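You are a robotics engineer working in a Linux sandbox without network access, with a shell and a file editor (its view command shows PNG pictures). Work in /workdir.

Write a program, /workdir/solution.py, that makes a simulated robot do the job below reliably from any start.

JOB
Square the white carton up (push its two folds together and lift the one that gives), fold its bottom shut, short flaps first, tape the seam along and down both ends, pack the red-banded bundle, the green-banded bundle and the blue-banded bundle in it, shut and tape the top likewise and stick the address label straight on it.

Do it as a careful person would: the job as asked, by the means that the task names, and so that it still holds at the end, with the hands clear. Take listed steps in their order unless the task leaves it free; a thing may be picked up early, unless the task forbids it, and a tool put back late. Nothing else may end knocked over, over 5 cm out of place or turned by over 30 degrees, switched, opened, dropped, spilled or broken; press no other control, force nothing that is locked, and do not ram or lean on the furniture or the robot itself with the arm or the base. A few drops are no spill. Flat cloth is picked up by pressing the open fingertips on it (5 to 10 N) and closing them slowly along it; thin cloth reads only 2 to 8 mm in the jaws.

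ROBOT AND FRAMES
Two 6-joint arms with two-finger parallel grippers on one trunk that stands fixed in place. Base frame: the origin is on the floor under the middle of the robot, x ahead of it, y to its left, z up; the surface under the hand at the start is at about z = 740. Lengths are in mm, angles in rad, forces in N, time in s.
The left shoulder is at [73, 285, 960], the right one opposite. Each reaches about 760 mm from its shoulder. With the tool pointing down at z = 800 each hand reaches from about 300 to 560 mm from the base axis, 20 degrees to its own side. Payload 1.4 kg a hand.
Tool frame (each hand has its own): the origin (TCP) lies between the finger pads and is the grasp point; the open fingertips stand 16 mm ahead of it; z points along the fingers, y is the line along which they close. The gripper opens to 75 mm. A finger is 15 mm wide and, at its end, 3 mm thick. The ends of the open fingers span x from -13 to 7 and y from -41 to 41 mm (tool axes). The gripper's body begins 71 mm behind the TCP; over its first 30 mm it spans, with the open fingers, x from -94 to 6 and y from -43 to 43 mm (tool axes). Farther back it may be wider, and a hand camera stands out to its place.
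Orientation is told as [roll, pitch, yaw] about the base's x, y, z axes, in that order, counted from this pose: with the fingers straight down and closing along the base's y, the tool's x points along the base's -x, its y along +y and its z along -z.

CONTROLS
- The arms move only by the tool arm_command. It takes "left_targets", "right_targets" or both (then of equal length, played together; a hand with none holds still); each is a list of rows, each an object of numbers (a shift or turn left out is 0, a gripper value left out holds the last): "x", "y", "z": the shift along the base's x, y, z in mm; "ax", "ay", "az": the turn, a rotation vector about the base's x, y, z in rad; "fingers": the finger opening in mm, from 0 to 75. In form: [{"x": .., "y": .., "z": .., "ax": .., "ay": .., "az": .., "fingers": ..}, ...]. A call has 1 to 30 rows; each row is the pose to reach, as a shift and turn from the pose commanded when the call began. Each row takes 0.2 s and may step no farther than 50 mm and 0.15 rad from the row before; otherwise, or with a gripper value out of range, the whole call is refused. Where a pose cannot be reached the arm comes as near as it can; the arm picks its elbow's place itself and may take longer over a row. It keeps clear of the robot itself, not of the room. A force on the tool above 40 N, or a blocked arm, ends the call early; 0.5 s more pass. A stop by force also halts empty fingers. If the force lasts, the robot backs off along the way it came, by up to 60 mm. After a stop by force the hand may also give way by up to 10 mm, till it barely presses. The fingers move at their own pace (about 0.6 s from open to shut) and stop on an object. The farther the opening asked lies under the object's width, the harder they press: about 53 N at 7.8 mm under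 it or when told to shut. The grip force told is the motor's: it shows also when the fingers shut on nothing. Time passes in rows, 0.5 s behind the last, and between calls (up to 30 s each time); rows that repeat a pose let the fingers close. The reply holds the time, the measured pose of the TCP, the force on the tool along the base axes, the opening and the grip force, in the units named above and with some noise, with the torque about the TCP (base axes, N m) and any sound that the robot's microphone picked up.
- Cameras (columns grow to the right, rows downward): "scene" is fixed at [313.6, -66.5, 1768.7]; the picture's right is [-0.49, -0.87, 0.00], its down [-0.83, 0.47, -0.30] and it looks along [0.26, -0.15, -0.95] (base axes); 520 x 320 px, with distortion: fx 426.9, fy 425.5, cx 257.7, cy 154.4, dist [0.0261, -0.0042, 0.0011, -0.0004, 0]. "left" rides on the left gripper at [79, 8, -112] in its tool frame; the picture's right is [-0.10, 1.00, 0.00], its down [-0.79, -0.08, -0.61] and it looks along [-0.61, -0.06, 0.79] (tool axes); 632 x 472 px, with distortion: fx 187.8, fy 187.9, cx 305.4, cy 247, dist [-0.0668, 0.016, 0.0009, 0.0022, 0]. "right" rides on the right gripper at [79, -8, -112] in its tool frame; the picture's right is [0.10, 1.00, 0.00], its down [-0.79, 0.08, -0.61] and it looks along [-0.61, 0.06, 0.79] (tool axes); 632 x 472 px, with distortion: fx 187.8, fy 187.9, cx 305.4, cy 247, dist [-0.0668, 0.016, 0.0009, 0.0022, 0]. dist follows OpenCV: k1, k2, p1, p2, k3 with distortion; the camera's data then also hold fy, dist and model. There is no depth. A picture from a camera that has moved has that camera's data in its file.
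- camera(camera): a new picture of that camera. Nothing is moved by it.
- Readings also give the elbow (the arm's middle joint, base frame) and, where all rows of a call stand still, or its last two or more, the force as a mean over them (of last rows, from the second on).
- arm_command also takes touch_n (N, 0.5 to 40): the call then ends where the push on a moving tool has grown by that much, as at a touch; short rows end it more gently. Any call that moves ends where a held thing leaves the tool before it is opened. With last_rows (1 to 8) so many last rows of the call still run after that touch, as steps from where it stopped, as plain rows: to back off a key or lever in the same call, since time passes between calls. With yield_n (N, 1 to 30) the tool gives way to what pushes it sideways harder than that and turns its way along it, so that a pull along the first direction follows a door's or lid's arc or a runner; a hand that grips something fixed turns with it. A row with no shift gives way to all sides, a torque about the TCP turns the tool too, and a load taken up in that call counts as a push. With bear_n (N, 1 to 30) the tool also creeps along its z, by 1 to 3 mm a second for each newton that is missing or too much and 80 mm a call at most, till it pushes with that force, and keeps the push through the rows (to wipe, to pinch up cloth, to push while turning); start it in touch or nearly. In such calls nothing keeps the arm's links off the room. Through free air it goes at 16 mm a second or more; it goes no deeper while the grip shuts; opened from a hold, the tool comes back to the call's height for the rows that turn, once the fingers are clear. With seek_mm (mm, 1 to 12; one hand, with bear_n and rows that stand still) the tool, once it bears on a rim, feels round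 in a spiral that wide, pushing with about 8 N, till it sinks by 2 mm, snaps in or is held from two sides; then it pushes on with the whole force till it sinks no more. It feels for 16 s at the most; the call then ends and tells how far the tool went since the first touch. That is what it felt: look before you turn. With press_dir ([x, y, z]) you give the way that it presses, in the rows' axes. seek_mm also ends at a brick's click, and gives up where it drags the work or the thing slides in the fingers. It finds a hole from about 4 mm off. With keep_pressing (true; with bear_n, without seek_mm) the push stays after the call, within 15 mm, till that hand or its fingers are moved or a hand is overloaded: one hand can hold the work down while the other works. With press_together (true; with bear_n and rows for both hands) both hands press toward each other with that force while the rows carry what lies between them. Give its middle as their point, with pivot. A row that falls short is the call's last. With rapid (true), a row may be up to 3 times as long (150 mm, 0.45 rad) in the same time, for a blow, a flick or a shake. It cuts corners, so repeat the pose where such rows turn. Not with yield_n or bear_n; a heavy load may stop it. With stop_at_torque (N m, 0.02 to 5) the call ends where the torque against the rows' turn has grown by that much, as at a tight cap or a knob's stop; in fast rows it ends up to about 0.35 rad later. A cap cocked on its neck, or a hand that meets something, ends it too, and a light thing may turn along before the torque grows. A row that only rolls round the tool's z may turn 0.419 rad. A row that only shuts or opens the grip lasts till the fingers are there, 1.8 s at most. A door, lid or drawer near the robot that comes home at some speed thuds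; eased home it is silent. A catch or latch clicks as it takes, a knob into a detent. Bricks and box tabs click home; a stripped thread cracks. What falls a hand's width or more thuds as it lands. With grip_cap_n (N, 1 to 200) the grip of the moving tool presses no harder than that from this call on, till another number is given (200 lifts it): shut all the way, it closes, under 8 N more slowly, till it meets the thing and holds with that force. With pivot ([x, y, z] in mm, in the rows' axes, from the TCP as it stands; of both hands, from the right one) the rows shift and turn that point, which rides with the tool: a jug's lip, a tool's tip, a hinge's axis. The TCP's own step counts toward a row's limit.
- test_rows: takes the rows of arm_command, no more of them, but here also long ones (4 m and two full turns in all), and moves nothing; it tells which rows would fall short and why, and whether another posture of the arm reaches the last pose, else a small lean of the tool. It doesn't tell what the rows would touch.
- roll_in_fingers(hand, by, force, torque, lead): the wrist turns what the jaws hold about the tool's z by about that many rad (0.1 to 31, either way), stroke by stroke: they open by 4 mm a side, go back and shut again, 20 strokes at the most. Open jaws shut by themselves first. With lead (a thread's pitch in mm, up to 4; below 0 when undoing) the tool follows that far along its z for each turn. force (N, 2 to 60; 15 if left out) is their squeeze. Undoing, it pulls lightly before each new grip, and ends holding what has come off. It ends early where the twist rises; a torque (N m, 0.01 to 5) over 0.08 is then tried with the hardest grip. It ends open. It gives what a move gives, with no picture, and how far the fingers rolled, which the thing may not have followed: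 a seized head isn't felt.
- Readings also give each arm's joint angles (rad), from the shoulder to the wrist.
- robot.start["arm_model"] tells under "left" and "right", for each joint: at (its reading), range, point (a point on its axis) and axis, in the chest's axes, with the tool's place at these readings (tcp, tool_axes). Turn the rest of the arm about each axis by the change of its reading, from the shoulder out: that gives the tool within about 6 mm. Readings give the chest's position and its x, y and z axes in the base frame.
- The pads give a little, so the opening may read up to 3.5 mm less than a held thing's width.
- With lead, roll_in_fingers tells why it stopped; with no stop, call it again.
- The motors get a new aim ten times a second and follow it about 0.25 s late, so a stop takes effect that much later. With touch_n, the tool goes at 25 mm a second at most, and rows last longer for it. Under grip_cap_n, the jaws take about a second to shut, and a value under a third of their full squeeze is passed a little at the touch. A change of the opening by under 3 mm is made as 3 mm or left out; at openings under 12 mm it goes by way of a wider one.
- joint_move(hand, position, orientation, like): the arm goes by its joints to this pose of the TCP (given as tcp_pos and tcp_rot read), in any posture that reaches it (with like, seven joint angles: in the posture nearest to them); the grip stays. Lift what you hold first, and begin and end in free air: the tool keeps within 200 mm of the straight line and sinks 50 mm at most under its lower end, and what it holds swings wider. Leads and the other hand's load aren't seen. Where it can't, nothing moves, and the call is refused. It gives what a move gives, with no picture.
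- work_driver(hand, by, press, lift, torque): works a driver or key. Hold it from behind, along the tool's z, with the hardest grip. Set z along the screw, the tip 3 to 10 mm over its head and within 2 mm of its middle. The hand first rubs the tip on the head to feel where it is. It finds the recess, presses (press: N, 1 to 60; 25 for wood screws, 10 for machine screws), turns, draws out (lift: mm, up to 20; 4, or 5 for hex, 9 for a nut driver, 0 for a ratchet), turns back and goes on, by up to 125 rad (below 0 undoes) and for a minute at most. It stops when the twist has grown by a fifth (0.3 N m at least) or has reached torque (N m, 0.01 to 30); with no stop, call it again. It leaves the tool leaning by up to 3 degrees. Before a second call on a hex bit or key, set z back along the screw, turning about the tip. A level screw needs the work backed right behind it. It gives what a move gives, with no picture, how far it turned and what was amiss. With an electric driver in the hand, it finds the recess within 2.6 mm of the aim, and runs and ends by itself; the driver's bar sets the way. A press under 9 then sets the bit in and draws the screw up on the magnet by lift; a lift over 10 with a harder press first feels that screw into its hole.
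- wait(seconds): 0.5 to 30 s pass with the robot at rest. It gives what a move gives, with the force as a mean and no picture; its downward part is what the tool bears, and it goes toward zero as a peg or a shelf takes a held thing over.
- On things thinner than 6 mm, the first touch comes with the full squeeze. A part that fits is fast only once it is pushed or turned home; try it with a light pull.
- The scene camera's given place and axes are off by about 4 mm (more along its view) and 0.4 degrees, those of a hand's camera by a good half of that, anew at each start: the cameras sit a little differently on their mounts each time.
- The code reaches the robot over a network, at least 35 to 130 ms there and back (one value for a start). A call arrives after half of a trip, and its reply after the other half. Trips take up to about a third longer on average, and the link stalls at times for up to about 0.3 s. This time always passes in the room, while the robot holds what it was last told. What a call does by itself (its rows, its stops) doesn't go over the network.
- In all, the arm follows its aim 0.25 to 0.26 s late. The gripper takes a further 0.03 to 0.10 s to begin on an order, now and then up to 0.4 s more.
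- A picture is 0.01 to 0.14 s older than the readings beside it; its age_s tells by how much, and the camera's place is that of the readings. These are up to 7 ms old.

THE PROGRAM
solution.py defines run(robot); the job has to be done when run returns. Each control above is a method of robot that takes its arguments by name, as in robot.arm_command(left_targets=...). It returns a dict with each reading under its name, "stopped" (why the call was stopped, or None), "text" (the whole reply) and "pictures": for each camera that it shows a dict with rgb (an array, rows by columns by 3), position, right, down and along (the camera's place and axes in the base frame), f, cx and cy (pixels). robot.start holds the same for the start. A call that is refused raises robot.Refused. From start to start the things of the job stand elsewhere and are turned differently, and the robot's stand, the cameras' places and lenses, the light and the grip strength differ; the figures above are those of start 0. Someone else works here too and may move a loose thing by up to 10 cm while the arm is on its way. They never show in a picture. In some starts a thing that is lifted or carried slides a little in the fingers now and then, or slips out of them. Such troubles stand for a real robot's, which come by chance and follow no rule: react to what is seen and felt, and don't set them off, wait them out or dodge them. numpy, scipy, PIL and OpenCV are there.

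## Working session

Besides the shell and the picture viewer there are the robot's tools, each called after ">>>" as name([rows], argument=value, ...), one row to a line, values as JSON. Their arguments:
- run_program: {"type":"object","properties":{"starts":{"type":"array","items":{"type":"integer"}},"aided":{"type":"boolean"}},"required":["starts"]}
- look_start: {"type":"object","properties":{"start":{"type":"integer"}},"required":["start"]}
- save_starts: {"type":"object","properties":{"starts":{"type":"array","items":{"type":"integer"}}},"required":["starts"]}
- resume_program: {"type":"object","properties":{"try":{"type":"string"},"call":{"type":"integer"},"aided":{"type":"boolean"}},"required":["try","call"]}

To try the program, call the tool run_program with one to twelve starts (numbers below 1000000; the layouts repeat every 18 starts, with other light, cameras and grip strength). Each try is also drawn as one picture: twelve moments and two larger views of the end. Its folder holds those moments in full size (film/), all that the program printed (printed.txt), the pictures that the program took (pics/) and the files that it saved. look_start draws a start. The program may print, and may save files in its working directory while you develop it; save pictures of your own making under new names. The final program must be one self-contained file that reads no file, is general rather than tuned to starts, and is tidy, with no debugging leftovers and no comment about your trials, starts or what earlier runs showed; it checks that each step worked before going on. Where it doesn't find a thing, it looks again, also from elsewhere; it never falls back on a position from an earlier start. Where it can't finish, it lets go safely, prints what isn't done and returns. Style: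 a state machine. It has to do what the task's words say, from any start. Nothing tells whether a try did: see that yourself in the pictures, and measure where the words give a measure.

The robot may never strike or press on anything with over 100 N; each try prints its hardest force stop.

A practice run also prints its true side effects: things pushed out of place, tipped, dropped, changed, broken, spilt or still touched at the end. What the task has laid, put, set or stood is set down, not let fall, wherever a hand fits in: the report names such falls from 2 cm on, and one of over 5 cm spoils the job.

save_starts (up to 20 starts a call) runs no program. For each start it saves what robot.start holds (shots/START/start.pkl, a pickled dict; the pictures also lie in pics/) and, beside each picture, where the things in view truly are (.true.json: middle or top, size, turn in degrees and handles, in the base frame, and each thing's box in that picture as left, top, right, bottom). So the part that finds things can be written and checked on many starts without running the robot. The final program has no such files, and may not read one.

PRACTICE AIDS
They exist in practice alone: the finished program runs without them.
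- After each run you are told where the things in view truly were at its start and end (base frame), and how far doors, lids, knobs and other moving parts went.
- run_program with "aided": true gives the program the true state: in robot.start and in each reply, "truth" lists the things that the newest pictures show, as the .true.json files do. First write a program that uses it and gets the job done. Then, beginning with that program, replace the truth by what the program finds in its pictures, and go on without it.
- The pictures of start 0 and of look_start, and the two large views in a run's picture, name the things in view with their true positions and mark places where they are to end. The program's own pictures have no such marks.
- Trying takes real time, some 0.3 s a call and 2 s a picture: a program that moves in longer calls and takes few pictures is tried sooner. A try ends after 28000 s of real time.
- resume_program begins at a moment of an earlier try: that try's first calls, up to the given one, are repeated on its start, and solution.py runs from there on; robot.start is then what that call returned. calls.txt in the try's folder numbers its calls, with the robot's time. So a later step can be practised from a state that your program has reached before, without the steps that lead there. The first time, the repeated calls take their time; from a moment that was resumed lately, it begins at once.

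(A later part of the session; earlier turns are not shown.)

```bash
cd /workdir; cat src/b_body.py
```

```text
# ---------------------------------------------------------------- moving

SHELF = block(Pose(), (-130, -390, 835), (145, 390, 900))
ROW_MM, ROW_RAD = 46.0, 0.135
NEAR_TIP = np.clip(20 + 0.3 * hand_balls(0)[:, 2], 0, None)     # room that the fingers need not keep at work


def all_turns(directions=200, rolls=12):
    """Orientations spread evenly over all that there are."""
    k = np.arange(directions) + 0.5
    up, around = 1 - 2 * k / directions, k * math.pi * (3 - math.sqrt(5))
    ring = np.sqrt(1 - up ** 2)
    frames = np.array([axes(z, x=X) for z in np.column_stack([ring * np.cos(around), ring * np.sin(around), up])])
    return (frames[:, None] @ about(Z, np.arange(rolls) * 2 * math.pi / rolls)).reshape(-1, 3, 3)


TURNS = all_turns()


class Step:
    """Where the tool is to be, the force that it is to exert at a point of it, and the opening."""

    def __init__(self, pose, push=None, fingers=None, point=TIP, moment=(0, 0, 0)):
        self.pose, self.push, self.fingers, self.point, self.moment = pose, push, fingers, point, moment


class Body:
    """Both arms, moved in terms of where the tools truly are."""

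    def __init__(self, robot):
        self.robot = robot
        self.left, self.right = Arm('left'), Arm('right')
        self.arms = (self.left, self.right)
        self.things = {'shelf': SHELF}
        self.random = np.random.default_rng(1)
        self.note(robot.start)
        for arm in self.arms:
            arm.fingers = min(arm.opening, 75.0)
            self.rebase(arm)

    def other(self, arm):
        return self.right if arm is self.left else self.left

    def note(self, reply):
        for arm in self.arms:
            if arm.name + '_tcp_pos' in reply:
                R = Rotation.from_euler('xyz', reply[arm.name + '_tcp_rot']).as_matrix() @ READ_UPRIGHT
                arm.read = Pose(reply[arm.name + '_tcp_pos'], R)
                arm.q = arm.joints(arm.read)[0]
                arm.force = np.array(reply[arm.name + '_contact_force'], float)
                arm.opening, arm.squeeze = reply[arm.name + '_opening'], reply[arm.name + '_grasp_force']
        return reply

    def rebase(self, arm):
        """Takes the pose as read for the commanded one, as the robot does after a stop."""
        arm.sent, arm.trim = arm.read, np.zeros(6)
        arm.aim = Step(arm.true_pose())

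    def command(self, arm, step):
        """The joint command that brings about a step."""
        q, room = arm.reach(step.pose)
        if room < -0.03:
            raise Failed(f'the {arm.name} arm cannot reach {np.round(step.pose.p)}')
        return arm.order(q, 0.0 if step.push is None else arm.torques(q, step.push, step.point, step.moment))

    def play(self, paths, **options):
        """Sends rows of (joint command, opening), 30 to a call. Gives the reason of a stop, or None."""
        count = max(len(path) for path in paths.values())
        for first in range(0, count, 30):
            targets, last = {}, {}
            for arm, path in paths.items():
                rows = []
                for k in range(first, min(count, first + 30)):
                    q, fingers = path[min(k, len(path) - 1)]
                    last[arm] = pose = arm.tool(np.clip(q, LOW, HIGH))
                    values = np.r_[pose.p - arm.sent.p, turn_of(pose.R @ arm.sent.R.T)]
                    rows.append(dict(zip(('x', 'y', 'z', 'ax', 'ay', 'az'), map(float, values))))
                    if fingers is not None:
                        rows[-1]['fingers'] = arm.fingers = float(fingers)
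                targets[arm.name + '_targets'] = rows
            reply = self.note(self.robot.arm_command(**targets, **options))
            stopped = reply['stopped'] or next((key for key in reply if 'out of reach' in key), None)
            for arm in paths:
                arm.sent = last[arm]
                if stopped:
                    self.rebase(arm)
            if stopped:
                return stopped
        return None

    def follow(self, steps, speed=120.0, **options):
        """Takes one or both tools along straight lines through their steps, in time with each other."""
        paths = {arm: [] for arm in steps}
        before = {arm: (arm.aim.pose, arm.joints(arm.sent)[0]) for arm in steps}
        for k in range(max(map(len, steps.values()))):
            legs, count = {}, 1
            for arm, own in steps.items():
                step = own[min(k, len(own) - 1)]
                (start, q0), q1 = before[arm], self.command(arm, step)
                legs[arm] = (start, step, q0 - arm.reach(start)[0], q1 - arm.reach(step.pose)[0])
                for mm, rad in (start.gap(step.pose), arm.tool(q0).gap(arm.tool(q1))):
                    count = max(count, math.ceil(max(mm, 200 * rad) / min(0.2 * speed, 40)),
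                                math.ceil(rad / 0.12))
                before[arm] = (step.pose, q1)
            for arm, (start, step, extra0, extra1) in legs.items():
                for part in np.arange(1, count + 1) / count:
                    q = arm.reach(start.toward(step.pose, part))[0]
                    paths[arm].append((q + extra0 + part * (extra1 - extra0), step.fingers))
        for arm, own in steps.items():
            arm.aim = own[-1]
        return self.play(paths, **options)

    def move(self, arm, pose, fingers=None, push=None, point=TIP, speed=120.0, **options):
        return self.follow({arm: [Step(pose, push, fingers, point)]}, speed, **options)

    def shift(self, arm, by, **options):
        return self.move(arm, arm.aim.pose + by, **options)

    def grip(self, arm, fingers, **options):
        """Opens or shuts the fingers where they are, and gives the opening reached."""
        self.play({arm: [(arm.joints(arm.sent)[0], fingers)] * 2}, **options)
        return arm.opening

    def settle(self, arm, within=0.8, tries=3):
        """Works off what joint friction leaves between the aim and the tool, in free air."""
        for _ in range(tries):
            now = arm.true_pose()
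            if norm(now.at(TIP) - arm.aim.pose.at(TIP)) < within:
                break
            arm.trim = np.clip(arm.trim + arm.reach(arm.aim.pose)[0] - arm.reach(now)[0], -0.04, 0.04)
            self.follow({arm: [arm.aim]})

    # ------------------------------------------------------------ finding a way

    def clearance(self, arm, q, opening=None, load=None, ignore=(), other_q=None, touching=False):
        """The least distance of the arm at readings q from the table, the things and the other arm."""
        centres, radii = arm.balls(q, opening, load)
        if touching:
            radii[8:8 + len(NEAR_TIP)] -= NEAR_TIP
        least = (centres[..., 2] - radii).min(-1) - TABLE
        for name, thing in self.things.items():
            if not name.startswith(tuple(ignore)):
                part, extra = (slice(3, None), 12) if thing is SHELF else (slice(None), 0)
                least = np.minimum(least, (thing.distance(centres[..., part, :]) - radii[part]).min(-1) - extra)
        if 'arm' not in ignore:
            other = self.other(arm)
            spots, sizes = other.balls(other.q if other_q is None else other_q)
            d = (centres ** 2).sum(-1)[..., None] + (spots ** 2).sum(-1) - 2 * centres @ spots.T
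            least = np.minimum(least, (np.sqrt(np.maximum(d, 0)) - sizes - radii[:, None]).min((-1, -2)) - 12)
        own = norm(centres[..., 8:, None, :] - centres[..., None, :5, :]) - radii[8:, None] - radii[:5]
        return np.minimum(least, own.min((-1, -2)) + 20)

    def rate(self, arm, poses, **options):
        """Scores an array of poses by their room to the joint limits and to things; below 0 is unfit."""
        q, room = arm.reach(poses)
        score = np.minimum(room / 0.15, 1)
        fit = room > 0
        if fit.any():
            parts = np.array_split(q[fit], fit.sum() // 300 + 1)
            free = np.concatenate([self.clearance(arm, part, **options) for part in parts])
            score[fit] = np.minimum(score[fit], free / 20)
        return score

    def fitness(self, arm, spot, turns=TURNS, point=TIP, **options):
        """Scores the orientations in which a point of the tool could be at a spot."""
        return self.rate(arm, Pose(spot - turns @ point, turns), touching=True, **options)

    @staticmethod
    def sequence(scores, turns=TURNS, stiff=0.5):
        """The orientations, one for each array of scores, that score best and differ least."""
        fit = [np.flatnonzero(score > max(score.max() - 0.6, -0.5)) for score in scores]
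        if not all(map(len, fit)):
            raise Failed('no posture fits')
        cost, came = (1 - scores[0][fit[0]]) ** 2, []
        for score, before, now in zip(scores[1:], fit, fit[1:]):
            apart = (3 - turns[now].reshape(-1, 9) @ turns[before].reshape(-1, 9).T)    # about the angle squared
            total = cost + stiff * apart * (1 + 4 * apart)
            came.append(total.argmin(1))
            cost = total.min(1) + (1 - score[now]) ** 2
        path = [int(cost.argmin())]
        for back in came[::-1]:
            path.append(back[path[-1]])
        chosen = [among[k] for among, k in zip(fit, path[::-1])]
        return turns[chosen], min(score[k] for score, k in zip(scores, chosen))

    def way(self, arm, goal, margin, ignore):
        """Corners of a free path in joint space from the arm's aim to the goal."""
        start = arm.reach(arm.aim.pose)[0]
        ends = np.array([start, goal])
        at_ends = np.minimum(self.clearance(arm, ends, ignore=ignore) - 1, margin)
        lever = np.array([550, 550, 420, 260, 190, 120])

        def free(a, b):
            q = np.linspace(a, b, int(np.abs(b - a) @ lever / 14) + 2)
            away = norm((q[:, None] - ends) * lever)
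            need = np.minimum(margin, (at_ends + 0.12 * away).min(-1))
            return all((self.clearance(arm, q[k::4], ignore=ignore) >= need[k::4]).all()
                       for k in range(min(4, len(q))))

        if free(start, goal):
            return [start, goal]
        trees = [[(start, None)], [(goal, None)]]
        for k in range(1500):
            spread = 0.25 + k / 500
            target = np.clip(start + self.random.random() * (goal - start) + self.random.normal(0, spread, 6),
                             LOW + 0.05, HIGH - 0.05)
            joined = []
            for tree in (trees if k % 2 else trees[::-1]):
                near = int(norm((np.array([node[0] for node in tree]) - target) * lever).argmin())
                if not joined:
                    target = tree[near][0] + (target - tree[near][0]) * min(
                        1.0, 160 / norm((target - tree[near][0]) * lever))
                if not free(tree[near][0], target):
                    break
                tree.append((target, near))
                joined.append(tree)
            if len(joined) == 2:
                halves = []
                for tree in trees:
                    index, half = len(tree) - 1, []
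                    while index is not None:
                        half.append(tree[index][0])
                        index = tree[index][1]
                    halves.append(half)
                path = halves[0][::-1] + halves[1][1:]
                for _ in range(40):
                    i, j = sorted(self.random.integers(0, len(path) - 1, 2))
                    a, b = (path[n] + self.random.random() * (path[n + 1] - path[n]) for n in (i, j))
                    if i < j and free(a, b):
                        path[i + 1:j + 1] = [a, b]
                return path
        raise Failed(f'no free way for the {arm.name} arm')

    def travel(self, arm, pose, fingers=None, margin=18.0, ignore=(), pace=1.0):
        """Goes to a pose through free air, around whatever is known to be in the way."""
        goal, room = arm.reach(pose)
        if room < -0.01:
            raise Failed(f'the {arm.name} arm cannot reach {np.round(pose.p)}')
        corners = self.way(arm, goal, margin, ignore)
        dense = np.vstack([np.linspace(a, b, int(np.abs(b - a).max() / 0.004) + 2)
                           for a, b in zip(corners, corners[1:])])
        tools = arm.tool(dense)
        angles = norm(turn_of(tools.R[1:] @ np.swapaxes(tools.R[:-1], -1, -2)))
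        rows = np.r_[0, np.cumsum(np.maximum(norm(np.diff(tools.p, axis=0)) / ROW_MM, angles / ROW_RAD))] / pace
        marks = np.linspace(0, rows[-1], math.ceil(rows[-1]) + 1)
        marks = np.r_[marks[min(1, len(marks) - 1)] / 2, marks[1:-1], max(rows[-1] - 0.2, 0), rows[-1]]
        arm.trim, arm.aim = np.zeros(6), Step(pose)
        path = [dense[min(np.searchsorted(rows, mark), len(dense) - 1)] for mark in np.sort(marks)]
        return self.play({arm: [(arm.order(q), fingers) for q in path]})
```

```bash
cd /workdir; cat src/c_see.py src/d_carton.py src/dbg.py
```

```text
# ---------------------------------------------------------------- seeing

class Shot:
    """A picture from a hand's camera, with the state of both arms when it was taken."""

    def __init__(self, body, arm, picture):
        self.arm, self.bent, self.rgb = arm, arm.bent(), picture['rgb']
        self.lens = (picture['f'], picture['fy'], picture['cx'], picture['cy'], *picture['dist'][:4])
        given = Pose(picture['position'], axes(picture['along'], x=np.array(picture['right'])))
        self.mount = arm.read.inverse() @ given
        self.arms = {one: (one.q.copy(), one.opening, one.load) for one in body.arms}

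    def camera(self, errors=None):
        errors = self.arm.errors if errors is None else errors
        return (self.arm.true_pose(self.bent, errors) @ self.mount).nudged(errors[9:])

    def project(self, points, camera=None):
        """Pixels of points; those behind or beside the camera come out far outside the picture."""
        fx, fy, cx, cy, k1, k2, p1, p2 = self.lens
        local = (camera or self.camera()).local(points)
        depth = np.maximum(local[..., 2], 0.2 * norm(local) + 1e-6)
        u, v = local[..., 0] / depth, local[..., 1] / depth
        r2 = u * u + v * v
        gain = 1 + k1 * r2 + k2 * r2 * r2 + 1e4 * (depth > local[..., 2])
        return np.stack([fx * (u * gain + 2 * p1 * u * v + p2 * (r2 + 2 * u * u)) + cx,
                         fy * (v * gain + p1 * (r2 + 2 * v * v) + 2 * p2 * u * v) + cy], -1)

    def inside(self, pixels, border=4):
        size = np.array(self.rgb.shape[1::-1])
        return ((pixels > border) & (pixels < size - 1 - border)).all(-1)

    def sees(self, points, blocks=(), slack=0.0):
        """Which points lie in the picture with neither the robot nor one of the blocks in front."""
        camera = self.camera()
        seen = self.inside(self.project(points, camera))
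        rays = points[seen] - camera.p
        length = norm(rays)
        rays = rays / length[:, None]
        free = np.ones(len(rays), bool)
        for arm, (q, opening, load) in self.arms.items():
            centres, radii = arm.balls(q, opening, load)
            centres = centres - camera.p
            keep = norm(centres) > radii + 30
            centres, radii = centres[keep], radii[keep] + (5 if arm is self.arm else 7 + slack)
            along = rays @ centres.T
            across = (centres ** 2).sum(-1) - along ** 2
            free &= ~((across < radii ** 2) & (along > 0) & (along < length[:, None] + radii)).any(-1)
        for thing in (SHELF, *blocks):
            origin, way = thing.pose.local(camera.p), rays @ thing.pose.R + 1e-9
            a, b = (-thing.half - origin) / way, (thing.half - origin) / way
            enter, leave = np.minimum(a, b).max(-1), np.maximum(a, b).min(-1)
            free &= ~((enter < leave) & (leave > 0) & (enter < length - 4))
        seen[seen] = free
        return seen


def sample(image, pixels):
    return map_coordinates(image, [pixels[..., 1], pixels[..., 0]], order=1, mode='nearest')


def blurred(image, sigma):
    return cv2.GaussianBlur(image.astype(np.float32), (0, 0), sigma)


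class Outline:
    """Points on the edges of bright faces, each with the way along its edge and the way out of its face."""

    def __init__(self, edges, spacing=5.0, trim=5.0):
        points, along, out, index = [], [], [], []
        for k, (a, b, outward) in enumerate(edges):
            a, b = np.array(a, float), np.array(b, float)
            length = norm(b - a)
            for t in np.linspace(trim, length - trim, max(2, int(length / spacing))):
                points.append(a + (b - a) * t / length)
                along.append((b - a) / length)
                out.append(outward)
                index.append(k)
        self.points, self.along, self.out, self.index = map(np.array, (points, along, out, index))

    def pixels(self, shot, pose, camera):
        """Where the points show, and the outward normals of their edges in the picture."""
        at, ahead, beside = (shot.project(pose.at(self.points + d), camera) for d in (0, self.along, self.out))
        normal = unit((ahead - at)[:, ::-1] * [1, -1] + 1e-9)
        return at, normal * np.sign(((beside - at) * normal).sum(-1))[:, None]


def find_edges(image, at, normal, radius, least):
    """The steepest fall of the image along each normal, within a radius: places, and which were found."""
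    steps = np.arange(-radius, radius + 0.01, 0.25)
    line = at[:, None] + steps[:, None] * normal[:, None]
    fall = sample(image, line - 0.75 * normal[:, None]) - sample(image, line + 0.75 * normal[:, None])
    peak, top = fall.argmax(1), fall.max(1)
    weight = np.clip(fall - 0.7 * top[:, None], 0, None) * (np.abs(steps - steps[peak][:, None]) < 2)
    offset = (weight * steps).sum(1) / (weight.sum(1) + 1e-9)
    return at + offset[:, None] * normal, (top > least) & (peak > 0) & (peak < len(steps) - 1)


def whiteness(shot):
    return shot.rgb.min(-1)


def sight_line(shot, outline, pose):
    """Lays an outline on a picture whose camera may be some degrees off; gives the edge points found."""
    camera, coarse, fine = shot.camera(), blurred(whiteness(shot), 2.0), blurred(whiteness(shot), 0.6)
    seen = shot.sees(pose.at(outline.points), slack=15)

    def contrast(change):
        at, normal = outline.pixels(shot, pose, camera.nudged(change))
        fall = np.clip(sample(coarse, at - 3 * normal) - sample(coarse, at + 3 * normal), -20, 60)
        return fall[seen & shot.inside(at)].sum()

    tilts = np.arange(-7.2, 7.3, 1.2)
    change = np.array(max(((0, 0, 0, a, b, c) for a in tilts for b in tilts for c in (-5, -2.5, 0, 2.5, 5)),
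                          key=contrast))
    for radius in (8, 5, 3, 2):
        at, normal = outline.pixels(shot, pose, camera.nudged(change))
        found, good = find_edges(fine, at, normal, radius, 14)
        good &= seen & shot.inside(at)
        if good.sum() < 40:
            return None
        points, found, normal = pose.at(outline.points[good]), found[good], normal[good]

        def misfit(x):
            return ((shot.project(points, camera.nudged(x)) - found) * normal).sum(-1)

        change = solve(misfit, change, [15] * 3 + [3] * 3, max(0.4, radius / 6), 4)[0]
    if np.median(np.abs(misfit(change))) > 0.5 or good.sum() < 0.5 * seen.sum():
        return None
    return outline.points[good], found, normal


def calibrate(sightings, pose):
    """Finds the errors of the arms, and the pose of the flat carton, from its outline in many pictures."""
    arms = list({shot.arm: None for shot, _ in sightings})

    def placed(x):
        return pose.nudged([x[0], x[1], 0, 0, 0, x[2]])

    def misfit(x):
        parts = []
        for shot, (points, found, normal) in sightings:
            first = 3 + 15 * arms.index(shot.arm)
            camera = shot.camera(x[first:first + 15])
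            parts.append(((shot.project(placed(x).at(points[::2]), camera) - found[::2]) * normal[::2]).sum(-1))
        return np.concatenate(parts)

    spread = [1.5] * 6 + [6, 4, 2] + [2.5] * 3 + [0.2] * 3
    x = np.zeros(3 + 15 * len(arms))
    x = solve(misfit, x, np.array([40, 40, 8] + spread * len(arms)) / 1.5, 0.4, 9)[0]
    for k, arm in enumerate(arms):
        arm.errors = x[3 + 15 * k:18 + 15 * k]
    return placed(x), np.median(np.abs(misfit(x)))


def flat_outline():
    """The upper faces of the flat carton's flaps; x runs from its left fold to the right, y to its top."""
    def height(x):
        return 6.3 + 5.2 * min(x + 185, 150) / 150

    edges = []
    for side in (1, -1):
        for x0, x1, end in ((-183, -38, 123.5), (-32.4, 183, 127.2)):
            edges += [((x0, side * end, height(x0)), (x1, side * end, height(x1)), side * Y),
                      ((x0, side * 51, height(x0)), (x0, side * end, height(x0)), -X),
                      ((x1, side * 51, height(x1)), (x1, side * end, height(x1)), X)]
    return Outline(edges)


# ---------------------------------------------------------------- the carton

HALF = np.array([110.0, 75.0, 50.5])    # inner half sizes; x along the seam, z toward the top flaps
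BOARD, FLAP = 3.0, 77.0
SIDES = {'left': -X, 'right': X, 'front': Y, 'back': -Y}
SHORT, LONG = ('left', 'right'), ('front', 'back')
TOP, BOTTOM = 1, -1


def half_width(side):
    return HALF[1] if side in SHORT else HALF[0]


class Carton:
    """The opened carton: its pose, how far it is out of square, and how far each flap is folded in."""

    def __init__(self, pose, skew=0.0, angles=None):
        self.pose, self.skew = pose, skew
        self.angles = {(side, end): 0.0 for side in SIDES for end in (TOP, BOTTOM)} | (angles or {})

    def at(self, pose):
        return Carton(pose, self.skew, self.angles)

    def folded(self, angles):
        return Carton(self.pose, self.skew, self.angles | angles)

    def wall(self, side, end=TOP):
        """The frame in the middle of a wall's inner face: y toward one end, z outward."""
        n, leaning = SIDES[side], about(Z, self.skew) @ SIDES[side]
        middle, out = (n * HALF[0], leaning) if side in SHORT else (leaning * HALF[1], n)
        return self.pose @ Pose(middle, axes(out, y=end * Z))

    def flap(self, side, end, angle=None):
        """The frame in the middle of a flap's crease: y toward its free edge, z out of its outer face."""
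        angle = self.angles[side, end] if angle is None else angle
        return self.wall(side, end) @ Pose([0, 46.5 if side in SHORT else 50.5, 0], about(X, -angle))

    def blocks(self):
        parts = {}
        for side in SIDES:
            width = half_width(side)
            parts[f'carton {side} wall'] = block(self.wall(side), (-width, -50.5, 0), (width, 50.5, BOARD))
            for end in (TOP, BOTTOM):
                parts[f'carton {side} flap {end}'] = block(self.flap(side, end), (3 - width, 0, 0), (width - 3, FLAP, BOARD))
        return parts
import pickle, time, os

import pickle, time
np.set_printoptions(precision=2, suppress=True, linewidth=200)
TRUTH = {}
_note = Body.note
def note(self, reply):
    self.reply = reply
    self.calls = getattr(self, 'calls', -1) + 1
    with open('log.pkl', 'ab') as f: pickle.dump({k: v for k, v in reply.items() if k not in ('pictures', 'arm_model')}, f)
    for t in reply.get('truth') or []: TRUTH[t['name']] = t
    if reply.get('stopped'): print("STOP", BASE + self.calls, reply['stopped'][:150])
    for k in reply:
        if 'out of reach' in k: print("SHORT", BASE + self.calls, k[:5], reply[k])
    if reply.get('sound') or 'sound' in reply.get('text', ''): print("SOUND", BASE + self.calls, [l for l in reply['text'].split('\n') if 'sound' in l])
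    return _note(self, reply)
Body.note = note
def snap(b, arm, name=None):
    if arm == 'scene':
        pic = b.note(b.robot.camera(camera='scene'))['pictures']['scene']
        cv2.imwrite(name + '.png', pic['rgb'][..., ::-1]); return
    s = Shot(b, arm, b.note(b.robot.camera(camera=arm.name))['pictures'][arm.name])
    if name:
        cv2.imwrite(name + '.png', s.rgb[..., ::-1]); keep(s, name, b)
    return s
def keep(s, name, b):
    pickle.dump(dict(arm=s.arm.name, bent=s.bent, rgb=s.rgb, lens=s.lens, mount=(s.mount.p, s.mount.R), arms={a.name: v for a, v in s.arms.items()},
                     errors={a.name: a.errors for a in b.arms}, truth=b.reply.get('truth')), open(name + '.pkl', 'wb'))
def tr(b, keys=('carton',)):
    out = []
    for t in b.reply.get('truth') or []:
        n = t['name']
        if not any(k in n for k in keys) or 'leaflet' in n: continue
        s = ''.join(w[0] for w in n.replace('white carton', '').split()).upper() or 'C'
        if 'flap' in n: s = n.split()[2][0].upper() + n.split()[3][0]
        if 'now' in t: out.append(f"{s}={t['now']:.0f}" + (f"@{[int(x) for x in t['pivot']]}".replace(' ', '') if 'wall' in n else ''))
        elif 'inside' not in n: out.append(f"{s}:{[int(x) for x in t.get('centre', t.get('top'))]} yaw {t.get('yaw')} tilt {t.get('tilt')}")
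    return ' '.join(sorted(out))
def st(b, arm, F=None, tag='', keys=('carton',), point=TIP):
    F = F or Pose(); p = arm.true_pose()
    print(f"[{BASE + b.calls}]{tag} {arm.name[0]} {F.local(p.at(point))} off{(p.at(point) - arm.aim.pose.at(point)) @ F.R} F{-arm.force @ F.R} o{arm.opening:.0f}", tr(b, keys))
def true_flat():
    lw, bw = TRUTH['white carton left wall'], TRUTH['white carton back wall']
    x = unit((np.array(bw['pivot']) - lw['pivot']) * [1, 1, 0]); c = np.array(bw['pivot']) - 185.3 * x
    return flat_pose(c[0], c[1], math.atan2(x[1], x[0]))
def true_things(b):
    for n, t in TRUTH.items():
        if 'size' in t and 'centre' in t and 'carton inside' not in n:
            size = list(t['size']); c = np.array(t['centre'])
            if 'label' in n: size = [130, 170, 150]; c[2] = 740
            b.things[n] = Block(Pose(c, about(Z, t['yaw'] * DEG)), size)
def tip_pose(F, tip, z, x=None, y=None):
    R = F.R @ axes(np.array(z, float), x=None if x is None else np.array(x, float), y=None if y is None else np.array(y, float))
    return Pose(F.at(tip) - R @ TIP, R)
def start1(b):
    b.right.errors = np.array([0.88, -0.78, 0.09, -0.8, 0.99, 2.87, -1.74, 1.15, -0.88, -2.78, 0.1, -2.47, -0.21, -0.18, -0.07])
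    b.left.errors = np.array([-0.31, -1.2, 1.45, 0.33, 0.23, -4.14, 1.8, -1.2, -1.83, -1.26, 0.16, 1.21, 0.04, -0.01, 0.1])
    for a in b.arms: b.rebase(a)
    T = flat_pose(627, 207, math.atan2(-0.702, -0.712))
    b.things['wall'] = block(T, (-200, -2000, -800), (0, 2000, 2000))
    true_things(b)
    return T
def look_flat(b, arm, C, name=None):
    s = snap(b, arm, name); m = sight_line(s, flat_outline(), C)
    if m is None: print('no sight'); return C
    x = solve(lambda x: ((s.project(C.nudged(x).at(m[0])) - m[1]) * m[2]).sum(-1), np.zeros(6), [20, 20, 1.5, .3, .3, 5], 0.5, 6)[0]
    print('seen', x); return C.nudged(x)
def best(b, arm, poses, cost=0, **kw):
    P = Pose([p.p for p in poses], [p.R for p in poses]); r = b.rate(arm, P, touching=True, **kw); i = int((r - cost).argmax())
    print('best', arm.name, i, 'of', len(poses), 'rate %.2f' % r[i]); return poses[i]
def why(b, arm, pose, **kw):
    q, room = arm.reach(pose); out = {'room': round(float(room), 2)}
    names = list(b.things) + ['arm']
    for n in names:
        c = float(b.clearance(arm, q, ignore=tuple(m for m in names if m != n), touching=True, **kw))
        base = float(b.clearance(arm, q, ignore=tuple(names), touching=True, **kw))
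        if c < base - 1e-6 and c < 20: out[n] = round(c)
    out['base'] = round(base); print('why', arm.name, out, np.round(q, 2))
import base64, zlib
BASE, STATE = 0, None
def plain(o, top=False):
    if isinstance(o, Arm) and not top: return ('@arm', o.name)
    if isinstance(o, (Body, np.random.Generator)) and not top: return ('@body',)
    if o is SHELF: return ('@shelf',)
    if type(o).__name__ in globals() and hasattr(o, '__dict__') and isinstance(globals()[type(o).__name__], type):
        return ('@', type(o).__name__, {k: plain(v) for k, v in o.__dict__.items() if k not in ('robot', 'reply', 'random', 'rgb')})
    if isinstance(o, dict): return ('@d', [(plain(k), plain(v)) for k, v in o.items()])
    if isinstance(o, list): return [plain(v) for v in o]
    if isinstance(o, tuple): return ('@t', [plain(v) for v in o])
    return o
def unplain(o, b):
    if isinstance(o, list): return [unplain(v, b) for v in o]
    if not isinstance(o, tuple): return o
    if o[0] == '@arm': return getattr(b, o[1])
    if o[0] == '@body': return b
    if o[0] == '@shelf': return SHELF
    if o[0] == '@t': return tuple(unplain(v, b) for v in o[1])
    if o[0] == '@d': return {unplain(k, b): unplain(v, b) for k, v in o[1]}
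    c = globals()[o[1]]; x = c.__new__(c); x.__dict__.update({k: unplain(v, b) for k, v in o[2].items()}); return x
MEMO = {}
def dump(b, after=True):
    if after: b._kept = [plain(a, True) for a in b.arms]
    arms = [plain(a, True) for a in b.arms]
    for a, k in zip(arms, getattr(b, '_kept', arms)): a[2].update({n: k[2][n] for n in ('aim', 'sent', 'trim')})
    with open('state.pkl', 'ab') as f:
        pickle.dump((BASE + b.calls, pickle.dumps(dict(arms=arms, things=plain(b.things), memo=plain(MEMO), truth=TRUTH))), f)
def restore(b):
    s = pickle.loads(zlib.decompress(base64.b64decode(STATE)))
    for a, d in zip(b.arms, s['arms']): a.__dict__.update(unplain(d, b).__dict__)
    b.things = unplain(s['things'], b); MEMO.update(unplain(s['memo'], b)); TRUTH.update({**s['truth'], **TRUTH}); dump(b)
def _wrap(f):
    def g(self, *a, **k):
        dump(self, False); r = f(self, *a, **k); dump(self); return r
    return g
Body.play = _wrap(Body.play)
def true_box(b):
    K = Carton(Pose()); A, B = [], []
    now = {t['name']: t for t in b.reply.get('truth') or []}
    th = [t['now'] if 'back' not in n else 180 - t['now'] for T in (now, TRUTH) for n, t in T.items() if 'wall' in n and 'now' in t]
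    K.skew = (90 - th[0]) * DEG
    for side in SIDES:
        t = now.get(f'white carton {side} wall')
        if t: A.append(K.wall(side).at([0, 0, 1.5])); B.append(t['centre'])
        for end, e in ((1, 'top'), (-1, 'bottom')):
            t = TRUTH.get(f'white carton {side} {e} flap')
            if t: K.angles[side, end] = t['now'] * DEG
            if t and t['name'] in now: A.append(K.flap(side, end).at([0, 38.5, 1.5])); B.append(t['centre'])
    A, B = np.array(A), np.array(B); R = Rotation.align_vectors(B - B.mean(0), A - A.mean(0))[0].as_matrix()
    K.pose = Pose(B.mean(0) - R @ A.mean(0), R); K.fit = np.abs(K.pose.at(A) - B).max(); K.n = len(A); put(b, K); return K
def put(b, K):
    b.things.pop('carton', None); b.things.update(K.blocks())
def show_box(b, tag=''):
    K = true_box(b); P = K.pose; th = [t['now'] if 'back' not in t['name'] else 180 - t['now'] for t in b.reply['truth'] if 'wall' in t['name'] and 'now' in t]
    seen = {t['name'] for t in b.reply['truth']}
    fl = ' '.join(f"{s[0].upper()}{'t' if e > 0 else 'b'}{a / DEG:.0f}" + ('' if f"white carton {s} {'top' if e > 0 else 'bottom'} flap" in seen else '?') for (s, e), a in K.angles.items() if abs(a) > 1.5 * DEG)
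    print(f"[{BASE + b.calls}]{tag} box {np.round(P.p)} yaw {yaw_of(P) / DEG:.0f} xz {P.R[2, 0]:.2f} zz {P.R[2, 2]:.2f} th {90 - K.skew / DEG:.0f} {fl}" + (f" fit {K.fit:.0f}" if K.fit > 2.5 else '') + (f" n={K.n}" if K.n < 4 else '')); return K
def brief(b, arm, F=None, point=TIP):
    F = F or Pose(); p = arm.true_pose()
    print(f"   {arm.name[0]} {np.round(F.local(p.at(point)))} off{np.round((p.at(point) - arm.aim.pose.at(point)) @ F.R)} F{np.round(-arm.force @ F.R)}")
DRY = 'DRY' in os.environ
```

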